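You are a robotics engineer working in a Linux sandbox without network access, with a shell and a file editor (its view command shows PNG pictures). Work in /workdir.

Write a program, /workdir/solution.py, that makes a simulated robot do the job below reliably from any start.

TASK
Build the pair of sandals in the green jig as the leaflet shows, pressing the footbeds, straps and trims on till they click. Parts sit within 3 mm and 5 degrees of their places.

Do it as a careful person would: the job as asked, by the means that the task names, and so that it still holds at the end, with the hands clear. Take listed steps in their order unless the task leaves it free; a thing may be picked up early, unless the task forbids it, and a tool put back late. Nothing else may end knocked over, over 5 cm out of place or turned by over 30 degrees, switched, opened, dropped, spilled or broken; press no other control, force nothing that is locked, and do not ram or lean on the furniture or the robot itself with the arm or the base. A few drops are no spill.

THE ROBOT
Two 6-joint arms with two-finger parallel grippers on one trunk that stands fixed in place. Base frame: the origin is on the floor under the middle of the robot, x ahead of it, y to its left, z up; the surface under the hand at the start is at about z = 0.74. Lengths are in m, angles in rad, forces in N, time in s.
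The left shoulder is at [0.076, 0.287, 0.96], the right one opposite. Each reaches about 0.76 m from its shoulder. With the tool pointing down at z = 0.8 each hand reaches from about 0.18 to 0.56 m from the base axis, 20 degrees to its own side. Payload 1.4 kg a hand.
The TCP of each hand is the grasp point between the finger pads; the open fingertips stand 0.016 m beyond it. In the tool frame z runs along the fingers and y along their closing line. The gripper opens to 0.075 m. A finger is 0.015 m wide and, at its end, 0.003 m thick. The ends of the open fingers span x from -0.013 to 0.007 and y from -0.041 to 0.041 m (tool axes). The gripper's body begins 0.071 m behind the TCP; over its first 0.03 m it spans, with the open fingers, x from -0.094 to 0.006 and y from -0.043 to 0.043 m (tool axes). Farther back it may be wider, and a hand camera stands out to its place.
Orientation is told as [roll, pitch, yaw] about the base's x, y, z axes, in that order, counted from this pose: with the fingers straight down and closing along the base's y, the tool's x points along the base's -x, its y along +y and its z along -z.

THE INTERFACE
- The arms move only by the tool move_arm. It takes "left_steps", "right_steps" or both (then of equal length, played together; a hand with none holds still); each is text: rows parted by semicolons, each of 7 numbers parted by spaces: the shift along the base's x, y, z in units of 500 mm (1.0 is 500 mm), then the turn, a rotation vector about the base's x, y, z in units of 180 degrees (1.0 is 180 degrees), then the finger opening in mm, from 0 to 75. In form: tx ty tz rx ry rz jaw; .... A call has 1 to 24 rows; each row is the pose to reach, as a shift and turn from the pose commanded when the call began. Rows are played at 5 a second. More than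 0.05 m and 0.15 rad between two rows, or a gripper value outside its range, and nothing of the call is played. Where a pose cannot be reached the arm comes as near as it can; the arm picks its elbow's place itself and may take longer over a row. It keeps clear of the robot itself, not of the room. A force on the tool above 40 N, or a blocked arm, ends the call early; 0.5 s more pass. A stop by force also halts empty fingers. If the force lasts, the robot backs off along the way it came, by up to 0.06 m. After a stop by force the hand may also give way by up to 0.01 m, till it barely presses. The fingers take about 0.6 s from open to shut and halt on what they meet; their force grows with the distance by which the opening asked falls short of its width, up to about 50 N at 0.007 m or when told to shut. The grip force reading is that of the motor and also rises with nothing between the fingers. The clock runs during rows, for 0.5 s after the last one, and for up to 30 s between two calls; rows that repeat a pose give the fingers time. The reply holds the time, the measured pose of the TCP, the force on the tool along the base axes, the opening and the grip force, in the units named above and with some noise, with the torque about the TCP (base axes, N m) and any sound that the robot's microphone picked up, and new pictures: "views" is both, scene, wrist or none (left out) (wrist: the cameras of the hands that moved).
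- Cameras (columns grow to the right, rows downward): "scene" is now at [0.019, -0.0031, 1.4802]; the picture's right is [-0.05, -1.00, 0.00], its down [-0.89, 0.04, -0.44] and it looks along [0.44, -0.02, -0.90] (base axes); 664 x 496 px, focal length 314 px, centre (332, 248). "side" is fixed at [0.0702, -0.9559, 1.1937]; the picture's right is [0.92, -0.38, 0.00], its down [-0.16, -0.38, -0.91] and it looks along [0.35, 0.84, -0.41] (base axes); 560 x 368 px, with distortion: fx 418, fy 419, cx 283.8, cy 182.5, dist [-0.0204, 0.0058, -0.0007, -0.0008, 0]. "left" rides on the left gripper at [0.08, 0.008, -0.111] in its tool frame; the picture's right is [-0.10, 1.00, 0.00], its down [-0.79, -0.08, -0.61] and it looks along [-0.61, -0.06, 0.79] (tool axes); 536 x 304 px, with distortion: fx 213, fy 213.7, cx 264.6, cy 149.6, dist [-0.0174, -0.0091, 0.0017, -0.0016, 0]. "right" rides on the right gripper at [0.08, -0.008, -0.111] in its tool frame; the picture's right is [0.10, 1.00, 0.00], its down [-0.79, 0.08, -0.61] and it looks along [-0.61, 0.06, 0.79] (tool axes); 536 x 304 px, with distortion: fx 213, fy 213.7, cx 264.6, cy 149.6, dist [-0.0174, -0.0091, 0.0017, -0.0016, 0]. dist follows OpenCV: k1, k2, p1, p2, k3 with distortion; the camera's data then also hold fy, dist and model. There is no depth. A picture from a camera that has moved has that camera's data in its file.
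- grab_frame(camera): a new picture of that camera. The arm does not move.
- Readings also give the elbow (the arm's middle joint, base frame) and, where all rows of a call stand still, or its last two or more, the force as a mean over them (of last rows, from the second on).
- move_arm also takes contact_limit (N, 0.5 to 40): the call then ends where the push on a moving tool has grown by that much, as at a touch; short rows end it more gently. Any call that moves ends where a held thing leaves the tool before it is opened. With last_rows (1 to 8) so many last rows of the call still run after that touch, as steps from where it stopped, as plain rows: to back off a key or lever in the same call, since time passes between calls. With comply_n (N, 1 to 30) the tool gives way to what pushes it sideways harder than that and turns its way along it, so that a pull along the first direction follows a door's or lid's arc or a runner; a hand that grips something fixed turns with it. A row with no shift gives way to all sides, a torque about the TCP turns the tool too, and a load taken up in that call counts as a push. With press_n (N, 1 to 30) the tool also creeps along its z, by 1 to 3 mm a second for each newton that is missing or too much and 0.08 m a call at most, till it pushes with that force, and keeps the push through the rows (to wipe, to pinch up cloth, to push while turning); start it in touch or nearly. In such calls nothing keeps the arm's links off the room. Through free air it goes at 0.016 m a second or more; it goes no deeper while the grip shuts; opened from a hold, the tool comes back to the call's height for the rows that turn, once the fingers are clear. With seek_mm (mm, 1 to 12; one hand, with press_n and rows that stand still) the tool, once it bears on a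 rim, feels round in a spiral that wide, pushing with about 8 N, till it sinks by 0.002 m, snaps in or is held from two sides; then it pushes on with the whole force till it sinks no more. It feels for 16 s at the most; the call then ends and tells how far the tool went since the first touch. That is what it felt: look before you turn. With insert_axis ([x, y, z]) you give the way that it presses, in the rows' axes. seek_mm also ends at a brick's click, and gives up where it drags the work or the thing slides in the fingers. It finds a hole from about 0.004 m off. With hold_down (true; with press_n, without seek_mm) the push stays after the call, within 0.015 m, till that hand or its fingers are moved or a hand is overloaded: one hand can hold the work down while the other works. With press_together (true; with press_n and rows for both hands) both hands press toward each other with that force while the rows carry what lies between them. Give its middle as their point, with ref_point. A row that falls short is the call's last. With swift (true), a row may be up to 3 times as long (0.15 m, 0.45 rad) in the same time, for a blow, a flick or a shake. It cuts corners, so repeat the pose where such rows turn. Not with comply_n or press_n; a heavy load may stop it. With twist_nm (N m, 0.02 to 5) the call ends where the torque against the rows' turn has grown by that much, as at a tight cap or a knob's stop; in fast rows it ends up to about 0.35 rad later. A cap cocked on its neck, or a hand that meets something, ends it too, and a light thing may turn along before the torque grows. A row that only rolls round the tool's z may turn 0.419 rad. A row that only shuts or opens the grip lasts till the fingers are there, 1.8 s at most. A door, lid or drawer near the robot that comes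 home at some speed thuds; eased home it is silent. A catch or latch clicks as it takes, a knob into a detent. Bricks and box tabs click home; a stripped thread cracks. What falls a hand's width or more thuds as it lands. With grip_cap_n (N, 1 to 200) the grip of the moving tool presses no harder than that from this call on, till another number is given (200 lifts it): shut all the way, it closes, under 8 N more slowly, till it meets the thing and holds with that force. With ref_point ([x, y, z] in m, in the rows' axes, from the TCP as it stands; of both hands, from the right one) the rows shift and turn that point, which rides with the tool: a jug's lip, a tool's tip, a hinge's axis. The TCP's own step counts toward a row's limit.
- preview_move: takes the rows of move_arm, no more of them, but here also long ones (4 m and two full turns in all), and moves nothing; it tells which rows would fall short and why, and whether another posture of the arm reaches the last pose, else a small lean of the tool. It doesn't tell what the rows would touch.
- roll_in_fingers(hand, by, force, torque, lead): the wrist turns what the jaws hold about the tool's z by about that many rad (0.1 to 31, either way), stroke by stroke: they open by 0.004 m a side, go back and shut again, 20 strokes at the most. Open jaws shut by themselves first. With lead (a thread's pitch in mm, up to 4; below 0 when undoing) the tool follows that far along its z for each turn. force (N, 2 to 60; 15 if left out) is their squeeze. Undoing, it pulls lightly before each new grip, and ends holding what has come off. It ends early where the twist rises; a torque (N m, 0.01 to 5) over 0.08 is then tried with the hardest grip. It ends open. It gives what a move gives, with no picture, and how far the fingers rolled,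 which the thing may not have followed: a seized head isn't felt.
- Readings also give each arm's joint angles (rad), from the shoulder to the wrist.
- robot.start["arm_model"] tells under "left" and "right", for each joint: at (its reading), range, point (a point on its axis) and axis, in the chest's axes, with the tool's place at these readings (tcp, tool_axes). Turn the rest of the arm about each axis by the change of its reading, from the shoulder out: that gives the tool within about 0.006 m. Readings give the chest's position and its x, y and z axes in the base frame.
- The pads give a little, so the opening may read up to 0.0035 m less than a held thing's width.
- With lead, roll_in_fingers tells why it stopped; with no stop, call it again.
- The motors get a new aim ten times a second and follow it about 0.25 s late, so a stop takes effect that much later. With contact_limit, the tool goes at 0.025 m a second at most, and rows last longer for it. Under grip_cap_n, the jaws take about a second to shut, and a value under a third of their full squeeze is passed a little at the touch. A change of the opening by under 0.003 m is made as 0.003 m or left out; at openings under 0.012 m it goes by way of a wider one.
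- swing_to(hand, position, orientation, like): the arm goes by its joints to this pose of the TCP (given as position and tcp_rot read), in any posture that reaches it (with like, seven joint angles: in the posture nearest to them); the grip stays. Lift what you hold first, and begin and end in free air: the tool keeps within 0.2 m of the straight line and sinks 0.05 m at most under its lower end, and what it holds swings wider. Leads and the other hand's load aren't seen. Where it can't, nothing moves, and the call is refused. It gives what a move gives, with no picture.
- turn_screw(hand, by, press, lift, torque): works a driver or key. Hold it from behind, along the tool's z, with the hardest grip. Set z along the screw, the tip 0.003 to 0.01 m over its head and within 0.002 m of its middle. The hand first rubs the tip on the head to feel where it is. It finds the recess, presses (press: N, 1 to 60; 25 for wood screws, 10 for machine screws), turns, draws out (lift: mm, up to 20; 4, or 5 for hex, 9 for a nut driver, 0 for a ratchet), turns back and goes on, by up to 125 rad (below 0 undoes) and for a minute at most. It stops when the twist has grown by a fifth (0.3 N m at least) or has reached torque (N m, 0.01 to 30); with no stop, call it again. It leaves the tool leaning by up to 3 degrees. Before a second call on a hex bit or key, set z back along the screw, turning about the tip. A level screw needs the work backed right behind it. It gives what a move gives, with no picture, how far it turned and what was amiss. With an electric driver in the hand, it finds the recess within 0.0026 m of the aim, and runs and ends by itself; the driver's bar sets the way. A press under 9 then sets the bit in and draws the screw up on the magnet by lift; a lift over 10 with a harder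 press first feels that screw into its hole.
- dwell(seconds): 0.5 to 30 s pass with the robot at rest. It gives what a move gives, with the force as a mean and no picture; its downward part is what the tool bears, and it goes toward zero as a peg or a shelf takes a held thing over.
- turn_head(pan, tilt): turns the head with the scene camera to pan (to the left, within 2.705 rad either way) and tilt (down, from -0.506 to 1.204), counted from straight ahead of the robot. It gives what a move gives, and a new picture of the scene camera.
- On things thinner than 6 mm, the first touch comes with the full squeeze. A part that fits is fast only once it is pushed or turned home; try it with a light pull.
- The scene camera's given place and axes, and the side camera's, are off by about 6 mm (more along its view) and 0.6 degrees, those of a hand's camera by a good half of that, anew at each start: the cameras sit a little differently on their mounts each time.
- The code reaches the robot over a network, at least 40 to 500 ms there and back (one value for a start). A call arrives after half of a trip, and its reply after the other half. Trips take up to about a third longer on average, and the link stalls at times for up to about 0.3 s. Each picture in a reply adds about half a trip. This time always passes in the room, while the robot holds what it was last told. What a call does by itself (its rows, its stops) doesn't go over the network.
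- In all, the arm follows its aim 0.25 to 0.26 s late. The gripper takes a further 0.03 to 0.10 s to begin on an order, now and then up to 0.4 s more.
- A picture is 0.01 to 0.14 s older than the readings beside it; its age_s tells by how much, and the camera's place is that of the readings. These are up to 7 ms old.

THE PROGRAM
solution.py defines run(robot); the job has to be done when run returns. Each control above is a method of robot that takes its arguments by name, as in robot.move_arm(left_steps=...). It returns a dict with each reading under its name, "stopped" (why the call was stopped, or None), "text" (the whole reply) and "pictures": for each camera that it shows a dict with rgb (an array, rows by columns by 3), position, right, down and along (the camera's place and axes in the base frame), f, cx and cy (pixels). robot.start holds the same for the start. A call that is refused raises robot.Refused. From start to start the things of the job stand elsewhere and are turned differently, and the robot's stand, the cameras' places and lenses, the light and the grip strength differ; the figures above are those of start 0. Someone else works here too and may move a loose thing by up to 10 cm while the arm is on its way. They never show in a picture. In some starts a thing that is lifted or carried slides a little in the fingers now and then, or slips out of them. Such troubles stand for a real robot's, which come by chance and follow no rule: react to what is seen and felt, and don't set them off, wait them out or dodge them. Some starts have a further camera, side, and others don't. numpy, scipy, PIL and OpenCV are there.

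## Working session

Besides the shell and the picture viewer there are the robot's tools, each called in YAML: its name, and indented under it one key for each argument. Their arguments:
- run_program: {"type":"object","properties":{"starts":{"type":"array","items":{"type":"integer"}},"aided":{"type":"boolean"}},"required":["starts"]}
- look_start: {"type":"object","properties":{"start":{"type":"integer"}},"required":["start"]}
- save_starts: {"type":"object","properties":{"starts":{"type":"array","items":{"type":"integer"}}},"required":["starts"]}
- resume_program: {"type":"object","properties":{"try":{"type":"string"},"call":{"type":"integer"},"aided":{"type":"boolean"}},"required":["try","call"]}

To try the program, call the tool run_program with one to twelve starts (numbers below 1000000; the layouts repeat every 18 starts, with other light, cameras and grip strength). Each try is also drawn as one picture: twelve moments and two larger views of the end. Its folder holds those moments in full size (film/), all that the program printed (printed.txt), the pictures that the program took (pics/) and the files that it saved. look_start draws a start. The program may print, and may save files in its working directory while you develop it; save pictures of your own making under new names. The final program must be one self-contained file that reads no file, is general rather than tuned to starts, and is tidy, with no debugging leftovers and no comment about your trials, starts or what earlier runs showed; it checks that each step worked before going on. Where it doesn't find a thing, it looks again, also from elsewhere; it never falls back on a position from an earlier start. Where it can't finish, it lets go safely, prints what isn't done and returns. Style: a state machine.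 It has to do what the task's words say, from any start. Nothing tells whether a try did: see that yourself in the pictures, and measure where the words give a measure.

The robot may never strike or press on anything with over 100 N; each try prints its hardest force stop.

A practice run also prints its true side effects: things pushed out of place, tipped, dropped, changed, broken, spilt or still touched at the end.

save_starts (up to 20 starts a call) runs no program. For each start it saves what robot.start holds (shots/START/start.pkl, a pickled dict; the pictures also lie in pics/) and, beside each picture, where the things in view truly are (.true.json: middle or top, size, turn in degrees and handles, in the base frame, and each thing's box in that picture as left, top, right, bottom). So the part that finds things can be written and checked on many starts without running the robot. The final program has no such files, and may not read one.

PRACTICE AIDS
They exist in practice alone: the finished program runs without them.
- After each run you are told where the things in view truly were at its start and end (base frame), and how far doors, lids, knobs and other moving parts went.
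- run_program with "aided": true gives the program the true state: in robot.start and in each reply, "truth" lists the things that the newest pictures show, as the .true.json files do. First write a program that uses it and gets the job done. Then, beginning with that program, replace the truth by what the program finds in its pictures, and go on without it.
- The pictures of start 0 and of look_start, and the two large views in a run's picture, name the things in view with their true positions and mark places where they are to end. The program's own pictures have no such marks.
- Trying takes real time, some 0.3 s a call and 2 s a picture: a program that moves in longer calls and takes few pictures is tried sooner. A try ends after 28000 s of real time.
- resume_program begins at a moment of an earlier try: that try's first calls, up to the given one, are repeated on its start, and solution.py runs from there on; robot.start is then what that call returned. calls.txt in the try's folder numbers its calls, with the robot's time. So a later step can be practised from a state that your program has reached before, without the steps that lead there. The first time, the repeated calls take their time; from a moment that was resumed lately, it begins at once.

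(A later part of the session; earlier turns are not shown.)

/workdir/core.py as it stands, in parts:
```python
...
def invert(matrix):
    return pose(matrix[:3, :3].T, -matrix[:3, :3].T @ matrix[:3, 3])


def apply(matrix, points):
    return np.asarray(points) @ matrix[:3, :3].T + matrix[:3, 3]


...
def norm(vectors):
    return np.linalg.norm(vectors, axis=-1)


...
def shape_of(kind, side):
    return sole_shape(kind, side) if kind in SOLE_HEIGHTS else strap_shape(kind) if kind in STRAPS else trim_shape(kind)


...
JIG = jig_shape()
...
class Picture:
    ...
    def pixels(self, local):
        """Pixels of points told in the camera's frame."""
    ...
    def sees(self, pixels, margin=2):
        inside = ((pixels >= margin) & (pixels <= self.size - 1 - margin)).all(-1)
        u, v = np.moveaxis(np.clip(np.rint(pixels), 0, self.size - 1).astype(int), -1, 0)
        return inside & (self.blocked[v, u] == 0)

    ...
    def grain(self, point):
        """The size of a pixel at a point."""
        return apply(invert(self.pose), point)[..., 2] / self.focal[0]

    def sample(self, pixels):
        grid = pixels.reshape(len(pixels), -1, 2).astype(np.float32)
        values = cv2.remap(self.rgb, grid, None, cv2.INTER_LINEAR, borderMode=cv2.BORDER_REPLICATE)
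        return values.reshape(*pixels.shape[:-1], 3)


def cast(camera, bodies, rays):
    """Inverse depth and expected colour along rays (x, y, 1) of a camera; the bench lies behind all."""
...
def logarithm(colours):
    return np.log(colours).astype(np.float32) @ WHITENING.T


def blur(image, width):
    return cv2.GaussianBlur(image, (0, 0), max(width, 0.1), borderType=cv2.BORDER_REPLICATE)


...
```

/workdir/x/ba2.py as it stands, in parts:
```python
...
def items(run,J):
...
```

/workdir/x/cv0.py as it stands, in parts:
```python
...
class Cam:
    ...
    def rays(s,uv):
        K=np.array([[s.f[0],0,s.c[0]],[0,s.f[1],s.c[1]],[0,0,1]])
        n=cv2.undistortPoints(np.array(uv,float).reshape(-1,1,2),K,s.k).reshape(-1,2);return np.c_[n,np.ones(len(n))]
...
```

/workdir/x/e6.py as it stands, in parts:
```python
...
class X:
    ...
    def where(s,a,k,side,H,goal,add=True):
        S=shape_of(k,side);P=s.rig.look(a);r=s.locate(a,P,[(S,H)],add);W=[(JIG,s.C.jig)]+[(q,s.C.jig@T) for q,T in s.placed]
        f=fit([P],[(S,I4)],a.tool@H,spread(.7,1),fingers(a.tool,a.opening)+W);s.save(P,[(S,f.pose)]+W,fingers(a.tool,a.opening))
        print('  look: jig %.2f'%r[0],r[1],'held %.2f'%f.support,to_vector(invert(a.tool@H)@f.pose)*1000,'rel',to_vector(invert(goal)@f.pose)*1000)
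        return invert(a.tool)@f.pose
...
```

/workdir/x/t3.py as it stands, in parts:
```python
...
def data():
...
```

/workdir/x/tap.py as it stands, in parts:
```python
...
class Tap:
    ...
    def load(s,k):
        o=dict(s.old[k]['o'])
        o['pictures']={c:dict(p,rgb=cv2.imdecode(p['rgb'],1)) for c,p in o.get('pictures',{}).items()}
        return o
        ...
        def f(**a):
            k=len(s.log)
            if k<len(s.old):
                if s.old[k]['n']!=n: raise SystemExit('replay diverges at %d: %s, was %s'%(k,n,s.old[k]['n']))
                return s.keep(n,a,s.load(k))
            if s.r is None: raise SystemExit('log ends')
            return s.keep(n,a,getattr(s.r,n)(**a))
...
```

```bash
cd /workdir && cat src/e_vision.py && sed -n 1,200p src/d_parts.py | grep -n "def \|socket\|SOCKET\|mark" && cat x/fd.py | head -30
```

```text
# ---------------------------------------------------------------- fitting shapes to pictures

STEP = 0.5
TEMPLATE = np.arange(-3.25, 3.3, STEP)
CHANNELS = np.array([[1, 1, 1], [6, -6, 0], [0, 6, -6]]) / 3


class Picture:
    """One camera picture with its lens, its pose and the gripper parts that stand before it."""

    def __init__(self, data):
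        self.rgb = np.asarray(data["rgb"], np.float32)
        self.size = np.array(self.rgb.shape[1::-1])
        self.focal = np.array([data["f"], data.get("fy", data["f"])], float)
        self.centre = np.array([data["cx"], data["cy"]], float)
        self.lens = np.array(data.get("dist", np.zeros(5)), float)
        axes = np.c_[data["right"], data["down"], data["along"]]
        self.pose = pose(Rotation.from_matrix(axes).as_matrix(), data["position"])
        self.blocked = np.zeros(self.rgb.shape[:2], np.uint8)

    def pixels(self, local):
        """Pixels of points told in the camera's frame."""
        x, y = np.moveaxis(np.clip(local[..., :2] / np.maximum(local[..., 2:], 1e-3), -1.7, 1.7), -1, 0)
        k1, k2, p1, p2, _ = self.lens
        r = np.minimum(x * x + y * y, 2.8)
        gain = 1 + k1 * r + k2 * r * r
        return np.stack([x * gain + 2 * p1 * x * y + p2 * (r + 2 * x * x),
                         y * gain + p1 * (r + 2 * y * y) + 2 * p2 * x * y], -1) * self.focal + self.centre

    def project(self, points):
        return self.pixels(apply(invert(self.pose), points))

    def shows(self, points, margin=4):
        local = apply(invert(self.pose), points)
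        return self.sees(self.pixels(local), margin) & (local[..., 2] > 0.03)

    def sees(self, pixels, margin=2):
        inside = ((pixels >= margin) & (pixels <= self.size - 1 - margin)).all(-1)
        u, v = np.moveaxis(np.clip(np.rint(pixels), 0, self.size - 1).astype(int), -1, 0)
        return inside & (self.blocked[v, u] == 0)

    def block(self, points, margin):
        """Leaves out what lies behind the convex hull of these points."""
        local = apply(invert(self.pose), points)
        if (local[:, 2] > 0.02).sum() > 2:
            hull = cv2.convexHull(np.rint(self.pixels(local[local[:, 2] > 0.02])).astype(np.int32))
            cv2.fillConvexPoly(self.blocked, hull, 1)
            cv2.polylines(self.blocked, [hull], True, 1, 2 * margin + 1)

    def without(self, bodies):
        """A copy in which these bodies are left out."""
        other = copy.copy(self)
        other.blocked = self.blocked.copy()
        for shape, placement in bodies:
            other.block(apply(placement, shape.points), 3)
        return other

    def grain(self, point):
        """The size of a pixel at a point."""
        return apply(invert(self.pose), point)[..., 2] / self.focal[0]

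    def sample(self, pixels):
        grid = pixels.reshape(len(pixels), -1, 2).astype(np.float32)
        values = cv2.remap(self.rgb, grid, None, cv2.INTER_LINEAR, borderMode=cv2.BORDER_REPLICATE)
        return values.reshape(*pixels.shape[:-1], 3)


def cast(camera, bodies, rays):
    """Inverse depth and expected colour along rays (x, y, 1) of a camera; the bench lies behind all."""
    corners, colours = [], []
    for shape, placement in bodies:
        corners.append(apply(invert(camera) @ placement, shape.points)[shape.faces])
        colours.append(shape.shades(placement, camera[:3, 3]))
    corners, colours = np.vstack(corners), np.vstack(colours)
    volume = np.linalg.det(corners)
    keep = (volume < -1e-14) & (corners[..., 2].max(1) > 0.01)
    corners, colours, volume = corners[keep], colours[keep], volume[keep]
    flat = corners[..., :2] / np.maximum(corners[..., 2:], 1e-4)
    low, high = flat.min(1), flat.max(1)
    weights = np.cross(np.roll(corners, -1, 1), np.roll(corners, -2, 1)) / volume[:, None, None]
    nearness, seen = np.zeros(len(rays)), np.ones((len(rays), 3))
    cells = np.floor(rays[:, :2] / 0.15) @ (1000, 1)
    for cell in np.unique(cells):
        chosen = np.flatnonzero(cells == cell)
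        bundle = rays[chosen]
        near = np.flatnonzero(((high >= bundle[:, :2].min(0)) & (low <= bundle[:, :2].max(0))).all(1))
        if len(near):
            a, b, c = (bundle @ weights[near, k].T for k in range(3))
            hits = np.where((a >= 0) & (b >= 0) & (c >= 0), a + b + c, 0)
            nearness[chosen] = hits.max(1)
            seen[chosen] = np.where(nearness[chosen, None] > 0, colours[near[hits.argmax(1)]], 1)
    return nearness, seen


class Contour:
    """Points on the visible edges of bodies, and how well the picture shows each edge beside its point.

    Where the light is unknown, as in a hand's shadow, any change of colour counts as an edge.
    """

    def __init__(self, picture, bodies, others=(), count=350, shaded=False):
        self.picture, self.shaded = picture, shaded
        ends, index = self.edges(bodies)
        spans = norm(np.diff(picture.pixels(ends), axis=1)[:, 0])
        total = np.r_[0, np.cumsum(spans)]
        pitch = max(1.5, total[-1] / count)
        marks = np.arange(pitch / 2, total[-1], pitch)
        edge = np.searchsorted(total, marks) - 1
        share = (marks - total[edge]) / spans[edge]
        direction = ends[edge, 1] - ends[edge, 0]
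        local = ends[edge, 0] + direction * share[:, None]
        pixels = picture.pixels(local)
        tangent = picture.pixels(local + direction * 0.01) - pixels
        tangent /= np.maximum(norm(tangent), 1e-9)[:, None]
        self.local, self.pixels, self.normal = local, pixels, tangent[:, ::-1] * (1, -1)
        self.source = np.c_[index[edge], share]
        self.pitch = pitch
        self.keep(picture.sees(pixels, 4) & (local[:, 2] > 0.03) & (norm(tangent) > 0.5))
        if len(self.local):
            self.expect([*bodies, *others])

    def edges(self, bodies):
        ends, index = [], []
        for number, (shape, placement) in enumerate(bodies):
            relative = invert(self.picture.pose) @ placement
            local = apply(relative, shape.points)
            facing = ((shape.normals @ relative[:3, :3].T) * local[shape.faces[:, 0]]).sum(1) < 0
            first, second = facing[shape.edge_faces].T
            drawn = (first != second) | (shape.sharp & first)
            drawn &= local[shape.edges, 2].max(1) > 0.03
            ends.append(local[shape.edges[drawn]])
            index.append(np.c_[np.full(drawn.sum(), number), shape.edges[drawn]])
        return np.vstack(ends), np.vstack(index)

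    def keep(self, chosen):
        for name in ("local", "pixels", "normal", "source"):
            setattr(self, name, getattr(self, name)[chosen])

    def expect(self, bodies):
        """Drops hidden points, and keeps the change of colour that is due across each of the others."""
        rays = self.local / self.local[:, 2:]
        nearness, _ = cast(self.picture.pose, bodies, rays)
        shown = nearness < 1 / (self.local[:, 2] - 1 * MM)
        self.keep(shown)
        self.worth = np.ones(shown.sum())
        if self.shaded:
            return
        across = np.c_[self.normal / self.picture.focal, np.zeros(shown.sum())]
        fans = rays[shown, None] + across[:, None] * TEMPLATE[:, None]
        colours = cast(self.picture.pose, bodies, fans.reshape(-1, 3))[1].reshape(fans.shape)
        slope = ndimage.gaussian_filter1d(colours, 1.0 / STEP, axis=1, order=1, mode="nearest")
        slope /= colours.mean(1, keepdims=True) + 0.05
        weights = slope @ CHANNELS.T @ CHANNELS * np.exp(-TEMPLATE ** 2 / 10)[:, None]
        power = (weights * slope).sum((1, 2))
        strong = power > 0.003
        self.keep(strong)
        self.template = weights[strong] / power[strong, None, None]
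        self.worth = power[strong] / (power[strong] + 0.015)

    def search(self, reach):
        """Rates each place across the edges, and finds the edge-like ones to a part of a pixel."""
        half = int(reach / STEP)
        self.places = np.arange(-half, half + 1) * STEP
        wide = np.arange(-half, half + len(TEMPLATE)) * STEP + TEMPLATE[0]
        line = self.pixels[:, None] + self.normal[:, None] * wide[:, None]
        tangent = self.normal[:, None, ::-1] * (1, -1)
        colours = sum(self.picture.sample(line + tangent * k) for k in (-1.2, 0, 1.2)) / 3
        slope = ndimage.gaussian_filter1d(colours, 0.5 / STEP, axis=1, order=1, mode="nearest")
        slope, light, clear = (np.lib.stride_tricks.sliding_window_view(values, len(TEMPLATE), axis=1)
                               for values in (slope, colours + 10, self.picture.sees(line)))
        light = light.mean(-1)
        if self.shaded:
            response = 6 * slope @ np.exp(-TEMPLATE ** 2 / 0.3)
            before, match, after = (norm(np.roll(response, k, 1) / light @ CHANNELS.T) for k in (1, 0, -1))
        else:
            response = np.einsum("ntcs,nsc->ntc", slope, self.template)
            before, match, after = ((np.roll(response, k, 1) / light).sum(-1) for k in (1, 0, -1))
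        self.open = clear[..., 3:-3].all(-1)
        peak = (match > before) & (match >= after) & (match > 0.2) & self.open
        peak[:, [0, -1]] = False
        self.found = self.places + STEP * np.clip((after - before) / (4 * match - 2 * before - 2 * after + 1e-9), -1, 1)
        self.rating = np.where(peak, np.clip(match / 0.6, 0, 1) * np.clip(3 / np.maximum(match, 1), self.shaded, 1), 0)

    def motion(self, frame):
        """How far each point moves across its edge for small motions of the frame, in pixels."""
        relative = invert(self.picture.pose) @ frame
        arms = apply(invert(relative), self.local)
        slope = np.stack([((self.picture.pixels(self.local + axis * 1e-5) - self.pixels) * self.normal).sum(1)
                          for axis in relative[:3, :3].T], 1) / 1e-5
        return np.c_[slope, np.cross(arms, slope)]


@dataclass
class Estimate:
    """A pose, its uncertainty about its own axes, and the share of its edges that the picture bears out."""
    pose: np.ndarray
    doubt: np.ndarray
    support: float = 0.0
    length: float = 0.0


def settle(slopes, found, rating, worth, start, pull, widths):
    """Robust least squares from `start`: each point goes to the best edge near where it is due."""
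    state, rows = start, np.arange(len(slopes))
    for width in widths:
        misses = found - (slopes @ state)[:, None]
        closeness = rating / (1 + (misses / width) ** 2) ** 2
        best = closeness.argmax(1)
        weights = worth * closeness[rows, best] / max(width, 0.6) ** 2
        information = slopes.T @ (slopes * weights[:, None]) + np.eye(len(state))
        state = np.linalg.solve(information, slopes.T @ (weights * found[rows, best]) + pull)
    agreement = (rating * np.exp(-(found - (slopes @ state)[:, None]) ** 2 / 1.3)).max(1)
    return state, information, agreement


def fit(pictures, bodies, frame, doubt, others=(), rounds=3, count=350, shaded=False):
    """The pose of a frame that carries `bodies`, from its edges in pictures and a prior guess."""
    state = np.zeros(doubt.shape[1])
    information = np.eye(len(state))
    result = Estimate(frame, doubt)
    for attempt in range(rounds):
        placed = [(shape, result.pose @ placement) for shape, placement in bodies]
        contours = [Contour(picture, placed, others, count, shaded) for picture in pictures]
        contours = [contour for contour in contours if len(contour.local) > 5]
        if not contours:
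            return Estimate(frame, doubt)
        slopes = np.vstack([contour.motion(result.pose) for contour in contours]) @ doubt
        reach = np.clip(2.5 * np.percentile(norm(slopes), 90) + 2, 4, 30) if attempt == 0 else 4
        for contour in contours:
            contour.search(reach)
        found, rating, worth, clear = (np.concatenate([getattr(contour, name) for contour in contours])
                                       for name in ("found", "rating", "worth", "open"))
        pitch = np.concatenate([np.full(len(contour.local), contour.pitch) for contour in contours])
        worth = worth * np.minimum(pitch, 5) / 5
        starts = best_guesses(slopes, rating, worth, reach) if reach > 4 else [np.zeros(len(state))]
        widths = (2, 1.5, 1, 1, 0.6, 0.6) if attempt == 0 else (1.2, 0.8, 0.6, 0.5, 0.5)
        trials = [settle(slopes, found, rating, worth, start, -state, widths) for start in starts]
        step, information, agreement = max(
            trials, key=lambda trial: trial[2] @ worth - 0.25 * np.sum((state + trial[0]) ** 2))
        state = state + step
        judged = clear[:, clear.shape[1] // 2] * worth
        result = Estimate(frame @ from_vector(doubt @ state), doubt,
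                          agreement @ judged / max(judged.sum(), 1e-9), judged.sum() * 5)
    result.doubt = doubt @ np.linalg.cholesky(np.linalg.inv(information))
    return result


def best_guesses(slopes, rating, worth, reach):
    """Starting points spread over the prior, chosen by how many edges they meet."""
    strengths, directions = np.linalg.svd(slopes / np.sqrt(len(slopes)), full_matrices=False)[1:]
    loose = directions[strengths > 0.7]
    guesses = np.random.default_rng(0).normal(size=(min(3000, 12 ** len(loose) + 20), len(loose))) * 1.2 @ loose
    guesses[0] = 0
    width = np.clip(reach / 8, 1.0, 3.0)
    soft = np.minimum(ndimage.gaussian_filter1d(rating, width / STEP, axis=1) * 2.5 * width / STEP, 1)
    soft = np.pad(soft - soft.mean(1, keepdims=True), ((0, 0), (1, 1)))
    columns = np.clip(np.rint(guesses @ slopes.T / STEP).astype(int) + soft.shape[1] // 2, 0, soft.shape[1] - 1)
    scores = soft[np.arange(len(slopes)), columns] @ worth - 0.25 * (guesses ** 2).sum(1)
    chosen = [guesses[0]]
    for guess in guesses[np.argsort(-scores)[:60]]:
        if len(chosen) < 7 and all(np.std(slopes @ (guess - other)) > 1.5 for other in chosen):
            chosen.append(guess)
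    return chosen


def hunt(picture, bodies, frame, doubt, enough, others=(), tries=40, shaded=False):
    """Fits from guesses all over a wide prior, till one of them is borne out."""
    guesses = np.random.default_rng(1).normal(size=(tries, doubt.shape[1]))
    guesses[0] = 0
    best = Estimate(frame, doubt)
    for guess in guesses:
        found = fit([picture], bodies, frame @ from_vector(doubt @ guess), doubt * 0.6, others, shaded=shaded)
        if found.support * found.length > best.support * best.length:
            best = found
        if best.support > enough:
            break
    return fit([picture], bodies, best.pose, doubt * 0.6, others, shaded=shaded) if best.support else best
60:def sole_shape(kind, side):
66:        pieces += [mark(circle(4.75, (x, side * y)), height, "hole") for x, y in PEGS]
70:            pieces.append(mark(slot + (strap.station, leg * strap.tab), height, "hole"))
74:def strap_line(kind):
83:def strap_shape(kind):
92:def egg(radii, distance, height, angle, material):
99:def trim_shape(kind):
100:    socket = mark(circle(2.8), 0, "hole", -1)
103:        return Shape([socket, *petals, prism(circle(7.1), 0, 5.5, "brass"), egg((4.2, 4.2, 1.25), 0, 7.7, 0, "brass")])
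109:        return Shape([socket, loft(rings, "brass", False), prism(circle(6.9), 0, 5.05, "brass"),
113:    return Shape([socket, prism(circle(7.95, corners=16), 0, 8.1, "steel"), turned_solid(cap, (0, 0), "steel", 16)], "steel")
117:def shape_of(kind, side):
121:def jig_shape():
125:        pieces += [mark(border(outline, 0.5, True) * (1, side), 0.7, "line"),
126:                   mark(border(outline, -0.4, True) * (1, side), 0.75, "jig")]
128:        pieces += [mark(circle(2.8, (122.6 * end, 112.3 * side), 8), 1, "line") for end in SIDES]
137:def fingers(tool, opening):
141:def seat(kind):
150:def symmetries(kind):
154:def misfit(kind, due, actual):
from lay import *
import types
NAME={v:k for k,v in KIND.items()}
def finds(run):
    folder='/workdir/runs/'+run.replace('_','_start');log=pickle.load(open(folder+'/log.pkl','rb'));out=pickle.load(open(folder+'/finds.pkl','rb'))
    for d in out:
        k=d['call']
        while not log[k]['o'].get('pictures'): k-=1
        o=log[k]['o'];P=Picture.__new__(Picture);P.__dict__.update(d['P']);P.rgb=cv2.imdecode(list(o['pictures'].values())[0]['rgb'],1).astype(np.float32)
        P.blocked=np.unpackbits(P.blocked)[:P.size.prod()].reshape(P.size[::-1]);d['picture']=P;d['head']='scene' in o['pictures'];d['run']=run
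        d['known']=[(JIG if n=='jig' else shape_of(n[0],n[1] if n[0] in SOLE_HEIGHTS else 1),T) for n,T in d['known']]
        d['bench']=types.SimpleNamespace(free=np.unpackbits(d['free'])[:360*720].reshape(360,720)>0)
        J=d['jig'];tj=np.round((J[:2,3]-(0,.02))/.05)*.05+(0,.02);d['offset']=np.r_[J[:2,3]-tj,0]
        kind=d['identity'][0];name=NAME.get(kind) or NAMES[d['identity'][1]]+' '+kind.replace('cork','cork platform')
        ts=[dict(t,at=np.array(t['centre'])+d['offset']) for t in o['truth'] if t['name']==name];sh=shape_of(*d['identity'])
        d['true']=[t for t in ts if not any(s is sh and norm(apply(T,s.middle)-t['at'])<.02 for s,T in d['known'])]
    return out
def verdict(d,pose):
    if pose is None: return 'none',None
    S=shape_of(*d['identity']).points;m=apply(pose,(S.min(0)+S.max(0))/2);tilt=np.degrees(np.arccos(np.clip(pose[2,2],-1,1)))
    if not d['true']: return 'notruth','%s t%.0f'%(m*1000,tilt)
    t=min(d['true'],key=lambda t:norm(t['at']-m));e=norm(t['at']-m)*1000
    return 'ghost' if e>20 else 'wrong' if abs(tilt-t['tilt'])>35 else 'ok','%s e%.0f t%.0f/%d'%(m*1000,e,tilt,t['tilt'])
if __name__=='__main__':
    import collections
    for run in sys.argv[1:]:
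        C=collections.Counter()
        for d in finds(run):
            v,x=verdict(d,d['result']);C[d['identity'][0],v]+=1
            if v in('ghost','wrong'): print(run,d['call'],d['identity'][0],'H' if d['head'] else '',v,x)
```

```bash
cd /workdir && cat src/c_mesh.py && sed -n 95,157p src/d_parts.py
```

```text
# ---------------------------------------------------------------- surfaces

class Shape:
    """A triangle mesh with a colour for each face, made of lofts and flat marks."""

    def __init__(self, pieces, metal=None):
        points, faces, colours = [], [], []
        for vertices, triangles, material in pieces:
            faces.append(np.array(triangles) + sum(map(len, points)))
            points.append(vertices)
            colours += [material] * len(triangles)
        self.points, self.faces = np.vstack(points), np.vstack(faces)
        self.middle = self.points.mean(0)
        self.radius = norm(self.points - self.middle).max()
        self.colours = np.array([COLOURS[material] for material in colours])
        self.metal, self.shiny = metal, np.array(colours) == str(metal)
        corners = self.points[self.faces]
        normals = np.cross(corners[:, 1] - corners[:, 0], corners[:, 2] - corners[:, 0])
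        self.normals = normals / np.maximum(norm(normals), 1e-15)[:, None]
        owners = {}
        for index, face in enumerate(self.faces.tolist()):
            for pair in zip(face, face[1:] + face[:1]):
                owners.setdefault(tuple(sorted(pair)), []).append(index)
        self.edges = np.array(list(owners))
        self.edge_faces = np.array([(found[0], found[-1]) for found in owners.values()])
        first, second = self.edge_faces.T
        self.sharp = (first == second) | ((self.normals[first] * self.normals[second]).sum(1) < 0.6)

    def shades(self, placement, eye):
        """Each face's colour, lit from above, as a share of the bench's colour; a metal mirrors the room."""
        normals, sight = self.normals @ placement[:3, :3].T, placement[:3, 3] - eye
        rise, top, wall = normals[:, 2:], self.colours[:, 0], self.colours[:, 1]
        shades = np.where(rise > 0, wall + (top - wall) * rise, wall * (1 + 0.3 * rise))
        if self.metal:
            mirrored = (sight[2] - 2 * (normals @ sight) * normals[:, 2])[self.shiny] / norm(sight)
            shades[self.shiny] = np.transpose([np.interp(mirrored, MIRROR_RISES, row) for row in zip(*MIRRORS[self.metal])])
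        return shades


def fan(ring):
    """Triangles that fill a simple polygon in the xy plane, by clipping its ears."""
    def area(a, b, c):
        return (b[0] - a[0]) * (c[1] - a[1]) - (b[1] - a[1]) * (c[0] - a[0])

    left = list(range(len(ring)))
    sense = np.sign(sum(area(ring[0], a, b) for a, b in zip(ring[1:], ring[2:])))
    triangles = []
    while len(left) > 3:
        for k in range(len(left)):
            ear = [left[k - 1], left[k], left[(k + 1) % len(left)]]
            a, b, c = ring[ear]
            if sense * area(a, b, c) > 0 and not any(
                    min(sense * area(*side, ring[i]) for side in ((a, b), (b, c), (c, a))) > 0
                    for i in left if i not in ear):
                break
        triangles.append(ear)
        left.remove(ear[1])
    return np.array(triangles + [left])


def loft(rings, material, capped=True):
    """A solid through rings of equally many points, given in mm."""
    rings = np.array(rings, float) * MM
    count, size = rings.shape[:2]
    cap = fan(rings[0]) if size > 4 else np.array([[0, 1, 2], [0, 2, 3]])
    triangles = [*cap[:, ::-1], *(cap + (count - 1) * size)] if capped else []
    for ring, k in itertools.product(range(count - 1), range(size)):
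        a, b = ring * size + k, ring * size + (k + 1) % size
        triangles += [(a, b, b + size), (a, b + size, a + size)]
    points, triangles = rings.reshape(-1, 3), np.array(triangles)
    inside_out = np.linalg.det(points[triangles]).sum() < 0
    return points, triangles[:, ::-1] if inside_out else triangles, material


def level(outline, height):
    return np.c_[outline, np.full(len(outline), height)]


def prism(outline, bottom, top, material):
    return loft([level(outline, bottom), level(outline, top)], material)


def mark(outline, height, material, facing=1):
    """A flat patch just off a surface that faces up (1) or down (-1)."""
    points = level(outline, height + 0.05 * facing) * MM
    triangles = fan(points)
    a, b, c = points[triangles[0]]
    return points, triangles if np.cross(b - a, c - a)[2] * facing > 0 else triangles[:, ::-1], material


def circle(radius, centre=(0, 0), corners=12):
    angles = np.arange(corners) * 2 * np.pi / corners
    return np.c_[np.cos(angles), np.sin(angles)] * radius + centre


def rectangle(x0, x1, y0, y1):
    return np.array([(x0, y0), (x1, y0), (x1, y1), (x0, y1)], float)


def turned_solid(profile, centre, material, corners=12):
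    """A solid of revolution from (radius, height) pairs."""
    return loft([level(circle(r, centre, corners), z) for r, z in profile], material)


def border(line, width, closed=False):
    """The line moved to its right by `width`, with mitred corners."""
    ends = (line[-1], line[0]) if closed else (2 * line[0] - line[1], 2 * line[-1] - line[-2])
    steps = np.diff(np.vstack([ends[0], line, ends[1]]), axis=0)
    normals = steps[:, ::-1] * (1, -1) / norm(steps)[:, None]
    mitres = (normals[1:] + normals[:-1]) / (1 + (normals[1:] * normals[:-1]).sum(1))[:, None]
    return line + mitres * np.reshape(width, (-1, 1))
    return loft([level((circle(1.03 * np.cos(rise), corners=10) * radii[:2] + (distance, 0)) @ axes.T,
                       height + 1.03 * radii[2] * np.sin(rise)) for rise in np.radians([-70, -35, 0, 35, 70])], material)


def trim_shape(kind):
    socket = mark(circle(2.8), 0, "hole", -1)
    if kind == "flower":
        petals = [egg((5.6, 4.8, 3.4), 8.3, 5.5, angle, "petal") for angle in np.radians(range(30, 360, 60))]
        return Shape([socket, *petals, prism(circle(7.1), 0, 5.5, "brass"), egg((4.2, 4.2, 1.25), 0, 7.7, 0, "brass")])
    if kind == "buckle":
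        corners = np.array([(1, 1), (-1, 1), (-1, -1), (1, -1)]) * (7.1, 9.3)
        path = np.vstack([circle(5, corner)[(3 * k + np.arange(4)) % 12] for k, corner in enumerate(corners)])
        rings = [level(border(path, 1.9 * np.sin(angle), True), 5.9 - 2.5 * np.cos(angle))
                 for angle in np.linspace(0, 2 * np.pi, 9)]
        return Shape([socket, loft(rings, "brass", False), prism(circle(6.9), 0, 5.05, "brass"),
                      prism(rectangle(-12.15, 12.15, -2.85, 2.85), 5.8, 8.45, "brass")], "brass")
    angles = np.radians([52.3, 40, 28, 16, 5])
    cap = np.c_[10.05 * np.sin(angles), 1.95 + 10.05 * np.cos(angles)]
    return Shape([socket, prism(circle(7.95, corners=16), 0, 8.1, "steel"), turned_solid(cap, (0, 0), "steel", 16)], "steel")


@functools.cache
def shape_of(kind, side):
    return sole_shape(kind, side) if kind in SOLE_HEIGHTS else strap_shape(kind) if kind in STRAPS else trim_shape(kind)


def jig_shape():
    pieces = [prism(rectangle(-134.3, 134.3, -124.2, 124.2), -6.7, 0, "jig")]
    for side in SIDES:
        outline = SOLE + (-0.2, SANDAL_SPACING)
        pieces += [mark(border(outline, 0.5, True) * (1, side), 0.7, "line"),
                   mark(border(outline, -0.4, True) * (1, side), 0.75, "jig")]
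        pieces += [turned_solid([(3.7, 0), (3.7, 5.5), (2.65, 7)], (x, (y + SANDAL_SPACING) * side), "brass", 10) for x, y in PINS]
        pieces += [mark(circle(2.8, (122.6 * end, 112.3 * side), 8), 1, "line") for end in SIDES]
    return Shape(pieces)


JIG = jig_shape()
FINGERS = {leg: Shape([loft([level(rectangle(back, front, leg * inner, leg * outer), z)
                             for z, inner, outer, back, front in FINGER], "gripper")]) for leg in SIDES}


def fingers(tool, opening):
    return [(FINGERS[leg], tool @ shift(y=leg * opening / 2)) for leg in SIDES]


def seat(kind):
    """Where a part belongs, in the frame of its sandal's outsole."""
    if kind in TRIMS:
        return seat(TRIMS[kind]) @ shift(z=(STRAPS[TRIMS[kind]].crown + WALL / 2) * MM)
    if kind in STRAPS:
        return seat("footbed") @ shift(STRAPS[kind].station * MM, 0, (SOLE_HEIGHTS["footbed"] - TAB) * MM)
    return shift(z=sum(SOLE_HEIGHTS[layer] for layer in KINDS[:KINDS.index(kind)]) * MM)


def symmetries(kind):
    return np.array([turn(z=angle) for angle in np.arange(SYMMETRY[kind]) * 2 * np.pi / SYMMETRY[kind]])


def misfit(kind, due, actual):
    """Shift and turn from one pose of a part to the nearest pose that looks like another."""
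    return min((to_vector(invert(due) @ actual @ symmetry) for symmetry in symmetries(kind)),
               key=lambda vector: norm(vector[3:]))
```

```bash
cd /workdir && cat > x/t4.py <<'EOF'
# renderings of all hypotheses in a common window -> v/ren.pkl
from t3 import *
H={};[H.update(pickle.load(open('/workdir/v/hyp%d.pkl'%k,'rb'))) for k in (0,1)]
out=[]
for n,(d,t) in enumerate(data()):
    hs=[h for h in H.get(n,[])]
    if not hs: continue
    P=d['picture'];S=shape_of(t['kind'],1)
    known=[(JIG if m=='jig' else shape_of(*m),T) for m,T in d['known']];known=[(s,T) for s,T in known if not(s is S and norm(apply(T,s.middle)-t['at'])<.025)]
    best=max(hs,key=lambda h:h[2]);c=apply(invert(P.pose),apply(best[0],S.middle));g=1.7*S.radius/c[2]
    N=48;ax=np.linspace(-g,g,N);rays=np.dstack([*np.meshgrid(ax+c[0]/c[2],ax+c[1]/c[2]),np.ones((N,N))]);px=P.pixels(rays)
    P2=copy.copy(P);P2.rgb=P.rgb.astype(np.float32);seen=P2.sample(px);ok=P.sees(px)
    bn,bc=cast(P.pose,known,rays.reshape(-1,3))
    R=[]
    for h in hs:
        nn,cc=cast(P.pose,[(S,h[0])],rays.reshape(-1,3));m=nn>bn
        R.append(dict(tilt=np.degrees(np.arccos(np.clip(h[0][2,2],-1,1))),sup=h[1],score=h[2],info=h[3],mask=m.reshape(N,N),col=np.where(m[:,None],cc,bc).reshape(N,N,3).astype(np.float16),pose=h[0]))
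    out.append(dict(n=n,kind=t['kind'],tilt=t['tilt'],run=d['run'],seen=seen,ok=ok,back=bc.reshape(N,N,3),R=R,ppp=2*g*P.focal[0]/N,grain=P.grain(t['at'])))
pickle.dump(out,open('/workdir/v/ren.pkl','wb'));print(len(out))
EOF
cd x && time OMP_NUM_THREADS=1 python3 t4.py
```

```text
199
real	0m3.222s
user	0m2.893s
sys	0m0.249s
```

```bash
cd /workdir && cat > x/t5.py <<'EOF'
from lay import *
import collections
D=pickle.load(open('/workdir/v/ren.pkl','rb'))
def cls(t): return 'U' if t<35 else 'I' if t>135 else 'S'
def resid(e,r,w=(1,1,1),soft=1.0,fitcol=False):
    seen=logarithm(e['seen']+8);due=logarithm(blur(r['col'].astype(np.float32),soft/e['ppp'])+.05)
    ok=e['ok'];diff=seen-due;out=ok&~np.any([x['mask'] for x in e['R']],0)
    diff=diff-np.median(diff[out],0)
    if fitcol:
        m=blur(r['mask'].astype(np.float32),soft/e['ppp'])[...,None]*ok[...,None];diff=diff-fitcol*m*((diff*m).sum((0,1))/(m*m).sum())
    return np.log1p((((diff*w)**2).sum(-1)/.05))[ok].mean()
def test(name,f):
    C=collections.Counter()
    for e in D:
        r=max(e['R'],key=lambda r:f(e,r));C[e['kind'][0],cls(e['tilt']),cls(r['tilt'])]+=1
    ok=sum(v for k,v in C.items() if k[1]==k[2])
    print(name,ok,'/',len(D),' '.join('%s:%s>%s=%d'%(*k,v) for k,v in sorted(C.items()) if k[1]!=k[2]))
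if __name__=='__main__':
    print(collections.Counter((e['kind'],cls(e['tilt'])) for e in D))
    test('oracle',lambda e,r:-abs(r['tilt']-e['tilt']))
    test('score',lambda e,r:r['score']);test('sup',lambda e,r:r['sup']);test('suplen',lambda e,r:r['sup']*r['info']['len']);test('sup2len',lambda e,r:r['sup']**2*r['info']['len']*r['info']['nov'])
    for w in ((1,1,1),(.5,1,1),(1,.3,.3)):
        for fc in (0,.5,1):
            for e in D:
                for r in e['R']: r['res']=resid(e,r,w,1,fc)
            test('res %s %s'%(w,fc),lambda e,r:-r['res'])
            for k in (1,3): test('  +%d'%k,lambda e,r:r['score']-k*r['res'])
EOF
cd x && time OMP_NUM_THREADS=1 python3 t5.py
```

```text
Counter({('buckle', 'U'): 46, ('flower', 'U'): 38, ('flower', 'S'): 28, ('buckle', 'S'): 21, ('dome', 'S'): 17, ('flower', 'I'): 16, ('dome', 'U'): 14, ('dome', 'I'): 12, ('buckle', 'I'): 7})
oracle 190 / 199 b:U>I=3 b:U>S=2 d:I>U=1 d:U>S=1 f:S>U=2
score 157 / 199 b:U>I=14 b:U>S=9 d:I>U=3 d:S>U=2 d:U>S=9 f:I>U=2 f:S>U=3
sup 161 / 199 b:U>I=14 b:U>S=8 d:I>S=1 d:I>U=3 d:S>U=1 d:U>S=6 f:I>U=2 f:S>U=3
suplen 147 / 199 b:U>I=34 b:U>S=2 d:I>U=4 d:S>U=2 d:U>S=7 f:S>U=3
sup2len 150 / 199 b:U>I=32 b:U>S=2 d:I>U=3 d:S>U=2 d:U>S=6 f:I>U=1 f:S>U=3
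res (1, 1, 1) 0 166 / 199 b:U>I=13 b:U>S=5 d:I>S=1 d:I>U=2 d:S>U=1 d:U>S=7 f:I>U=2 f:S>U=2
  +1 161 / 199 b:U>I=13 b:U>S=6 d:I>U=4 d:S>U=2 d:U>S=8 f:I>U=2 f:S>U=3
  +3 161 / 199 b:U>I=15 b:U>S=4 d:I>U=4 d:S>U=2 d:U>S=8 f:I>U=2 f:S>U=3
res (1, 1, 1) 0.5 165 / 199 b:I>U=1 b:U>I=15 b:U>S=5 d:I>S=1 d:I>U=2 d:S>U=1 d:U>S=4 f:I>U=3 f:S>U=2
  +1 162 / 199 b:U>I=13 b:U>S=5 d:I>U=4 d:S>U=2 d:U>S=8 f:I>U=2 f:S>U=3
  +3 165 / 199 b:U>I=13 b:U>S=3 d:I>U=3 d:S>U=2 d:U>S=8 f:I>U=3 f:S>U=2
res (1, 1, 1) 1 166 / 199 b:I>U=1 b:U>I=14 b:U>S=5 d:I>S=1 d:I>U=1 d:S>U=1 d:U>S=5 f:I>U=3 f:S>U=2
  +1 163 / 199 b:U>I=13 b:U>S=5 d:I>U=3 d:S>U=2 d:U>S=8 f:I>U=2 f:S>U=3
  +3 169 / 199 b:U>I=13 b:U>S=3 d:I>U=1 d:S>U=2 d:U>S=6 f:I>U=3 f:S>U=2
res (0.5, 1, 1) 0 167 / 199 b:U>I=14 b:U>S=5 d:I>S=1 d:I>U=3 d:S>U=1 d:U>S=4 f:I>U=2 f:S>U=2
  +1 163 / 199 b:U>I=13 b:U>S=4 d:I>U=4 d:S>U=2 d:U>S=8 f:I>U=2 f:S>U=3
  +3 165 / 199 b:U>I=12 b:U>S=4 d:I>U=4 d:S>U=2 d:U>S=8 f:I>U=2 f:S>U=2
res (0.5, 1, 1) 0.5 169 / 199 b:I>U=1 b:U>I=14 b:U>S=4 d:I>S=1 d:I>U=2 d:S>U=1 d:U>S=3 f:I>U=2 f:S>U=2
  +1 165 / 199 b:U>I=12 b:U>S=4 d:I>U=3 d:S>U=2 d:U>S=8 f:I>U=2 f:S>U=3
  +3 166 / 199 b:U>I=12 b:U>S=3 d:I>U=4 d:S>U=2 d:U>S=8 f:I>U=2 f:S>U=2
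res (0.5, 1, 1) 1 171 / 199 b:I>U=1 b:U>I=13 b:U>S=4 d:I>S=1 d:I>U=1 d:S>U=2 d:U>S=2 f:I>U=2 f:S>U=2
  +1 165 / 199 b:U>I=12 b:U>S=4 d:I>U=3 d:S>U=2 d:U>S=8 f:I>U=2 f:S>U=3
  +3 169 / 199 b:U>I=11 b:U>S=4 d:I>U=3 d:S>U=2 d:U>S=6 f:I>U=2 f:S>U=2
res (1, 0.3, 0.3) 0 156 / 199 b:U>I=17 b:U>S=5 d:I>S=1 d:I>U=3 d:S>U=2 d:U>S=9 f:I>S=1 f:I>U=3 f:S>U=2
  +1 157 / 199 b:U>I=15 b:U>S=6 d:I>U=4 d:S>U=2 d:U>S=9 f:I>U=3 f:S>U=3
  +3 156 / 199 b:U>I=16 b:U>S=7 d:I>U=3 d:S>U=2 d:U>S=9 f:I>U=3 f:S>U=3
res (1, 0.3, 0.3) 0.5 162 / 199 b:U>I=17 b:U>S=3 d:I>S=2 d:I>U=2 d:U>S=8 f:I>U=3 f:S>U=2
  +1 158 / 199 b:U>I=15 b:U>S=5 d:I>U=4 d:S>U=2 d:U>S=9 f:I>U=3 f:S>U=3
  +3 161 / 199 b:U>I=14 b:U>S=5 d:I>U=3 d:S>U=2 d:U>S=8 f:I>U=3 f:S>U=3
res (1, 0.3, 0.3) 1 164 / 199 b:U>I=17 b:U>S=3 d:I>S=2 d:I>U=1 d:U>S=6 f:I>U=3 f:S>U=3
  +1 160 / 199 b:U>I=15 b:U>S=5 d:I>U=2 d:S>U=2 d:U>S=9 f:I>U=3 f:S>U=3
  +3 163 / 199 b:U>I=14 b:U>S=5 d:I>U=1 d:S>U=2 d:U>S=8 f:I>U=3 f:S>U=3
real	0m2.924s
user	0m2.818s
sys	0m0.056s
```

```bash
cd /workdir/x && cat > t6.py <<'EOF'
from t5 import *
for e in D:
    for r in e['R']: r['res']=resid(e,r,(.5,1,1),1,1)
for b in (0,.05,.1,.15,.2,.3):
    test('score+%.2f'%b,lambda e,r:r['score']+b*(r['tilt']<25))
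for b in (0,.05,.1,.15,.2):
    test('sup+%.2f'%b,lambda e,r:r['sup']+b*(r['tilt']<25))
for b in (0,.05,.1,.15,.2,.3):
    test('score-3res+%.2f'%b,lambda e,r:r['score']-3*r['res']+b*(r['tilt']<25))
print([(e['n'],e['run'],e['tilt'],round(e['grain']*1000,2)) for e in D if e['kind']=='buckle' and e['tilt']<35 and max(e['R'],key=lambda r:r['score'])['tilt']>35])
EOF
OMP_NUM_THREADS=1 python3 t6.py
```

```text
score+0.00 157 / 199 b:U>I=14 b:U>S=9 d:I>U=3 d:S>U=2 d:U>S=9 f:I>U=2 f:S>U=3
score+0.05 166 / 199 b:I>U=2 b:U>I=7 b:U>S=5 d:I>U=3 d:S>U=2 d:U>S=8 f:I>U=3 f:S>U=3
score+0.10 172 / 199 b:I>U=2 b:U>I=4 b:U>S=5 d:I>U=4 d:S>U=2 d:U>S=4 f:I>U=3 f:S>U=3
score+0.15 167 / 199 b:I>U=4 b:U>I=3 b:U>S=4 d:I>U=5 d:S>U=3 d:U>S=4 f:I>U=6 f:S>U=3
score+0.20 161 / 199 b:I>U=5 b:U>I=3 b:U>S=4 d:I>U=5 d:S>U=3 d:U>S=4 f:I>U=11 f:S>U=3
score+0.30 160 / 199 b:I>U=5 b:U>I=3 b:U>S=4 d:I>U=5 d:S>U=3 d:U>S=3 f:I>U=13 f:S>U=3
sup+0.00 161 / 199 b:U>I=14 b:U>S=8 d:I>S=1 d:I>U=3 d:S>U=1 d:U>S=6 f:I>U=2 f:S>U=3
sup+0.05 167 / 199 b:I>U=2 b:U>I=7 b:U>S=5 d:I>S=1 d:I>U=4 d:S>U=1 d:U>S=6 f:I>U=3 f:S>U=3
sup+0.10 170 / 199 b:I>U=2 b:U>I=3 b:U>S=5 d:I>S=1 d:I>U=4 d:S>U=2 d:U>S=6 f:I>U=3 f:S>U=3
sup+0.15 166 / 199 b:I>U=5 b:U>I=3 b:U>S=4 d:I>S=1 d:I>U=5 d:S>U=3 d:U>S=4 f:I>U=5 f:S>U=3
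sup+0.20 163 / 199 b:I>U=5 b:U>I=3 b:U>S=4 d:I>S=1 d:I>U=5 d:S>U=3 d:U>S=4 f:I>U=8 f:S>U=3
score-3res+0.00 169 / 199 b:U>I=11 b:U>S=4 d:I>U=3 d:S>U=2 d:U>S=6 f:I>U=2 f:S>U=2
score-3res+0.05 170 / 199 b:I>U=1 b:U>I=10 b:U>S=4 d:I>U=3 d:S>U=2 d:U>S=5 f:I>U=2 f:S>U=2
score-3res+0.10 174 / 199 b:I>U=1 b:U>I=7 b:U>S=4 d:I>U=3 d:S>U=2 d:U>S=4 f:I>U=2 f:S>U=2
score-3res+0.15 174 / 199 b:I>U=2 b:U>I=4 b:U>S=4 d:I>U=4 d:S>U=2 d:U>S=4 f:I>U=3 f:S>U=2
score-3res+0.20 175 / 199 b:I>U=3 b:U>I=4 b:U>S=3 d:I>U=4 d:S>U=2 d:U>S=3 f:I>U=3 f:S>U=2
score-3res+0.30 172 / 199 b:I>U=4 b:U>I=4 b:U>S=3 d:I>U=5 d:S>U=3 d:U>S=3 f:I>U=3 f:S>U=2
[(26, '036_151', 0, np.float64(1.14)), (30, '036_151', 0, np.float64(1.17)), (31, '036_151', 0, np.float64(1.15)), (42, '036_151', 0, np.float64(0.66)), (53, '036_151', 0, np.float64(1.13)), (55, '036_151', 0, np.float64(0.88)), (58, '036_151', 0, np.float64(1.03)), (61, '036_151', 0, np.float64(0.76)), (70, '036_151', 0, np.float64(1.17)), (85, '036_152', 0, np.float64(1.07)), (88, '036_152', 0, np.float64(0.7)), (106, '036_153', 0, np.float64(0.88)), (107, '036_153', 0, np.float64(0.96)), (119, '036_154', 0, np.float64(0.74)), (127, '036_154', 0, np.float64(1.07)), (131, '036_154', 0, np.float64(0.87)), (139, '036_154', 0, np.float64(0.85)), (155, '036_154', 25, np.float64(0.83)), (159, '036_154', 25, np.float64(0.85)), (178, '036_155', 0, np.float64(1.18)), (184, '036_155', 0, np.float64(1.18)), (199, '036_155', 0, np.float64(1.07)), (203, '036_155', 0, np.float64(1.15))]
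```

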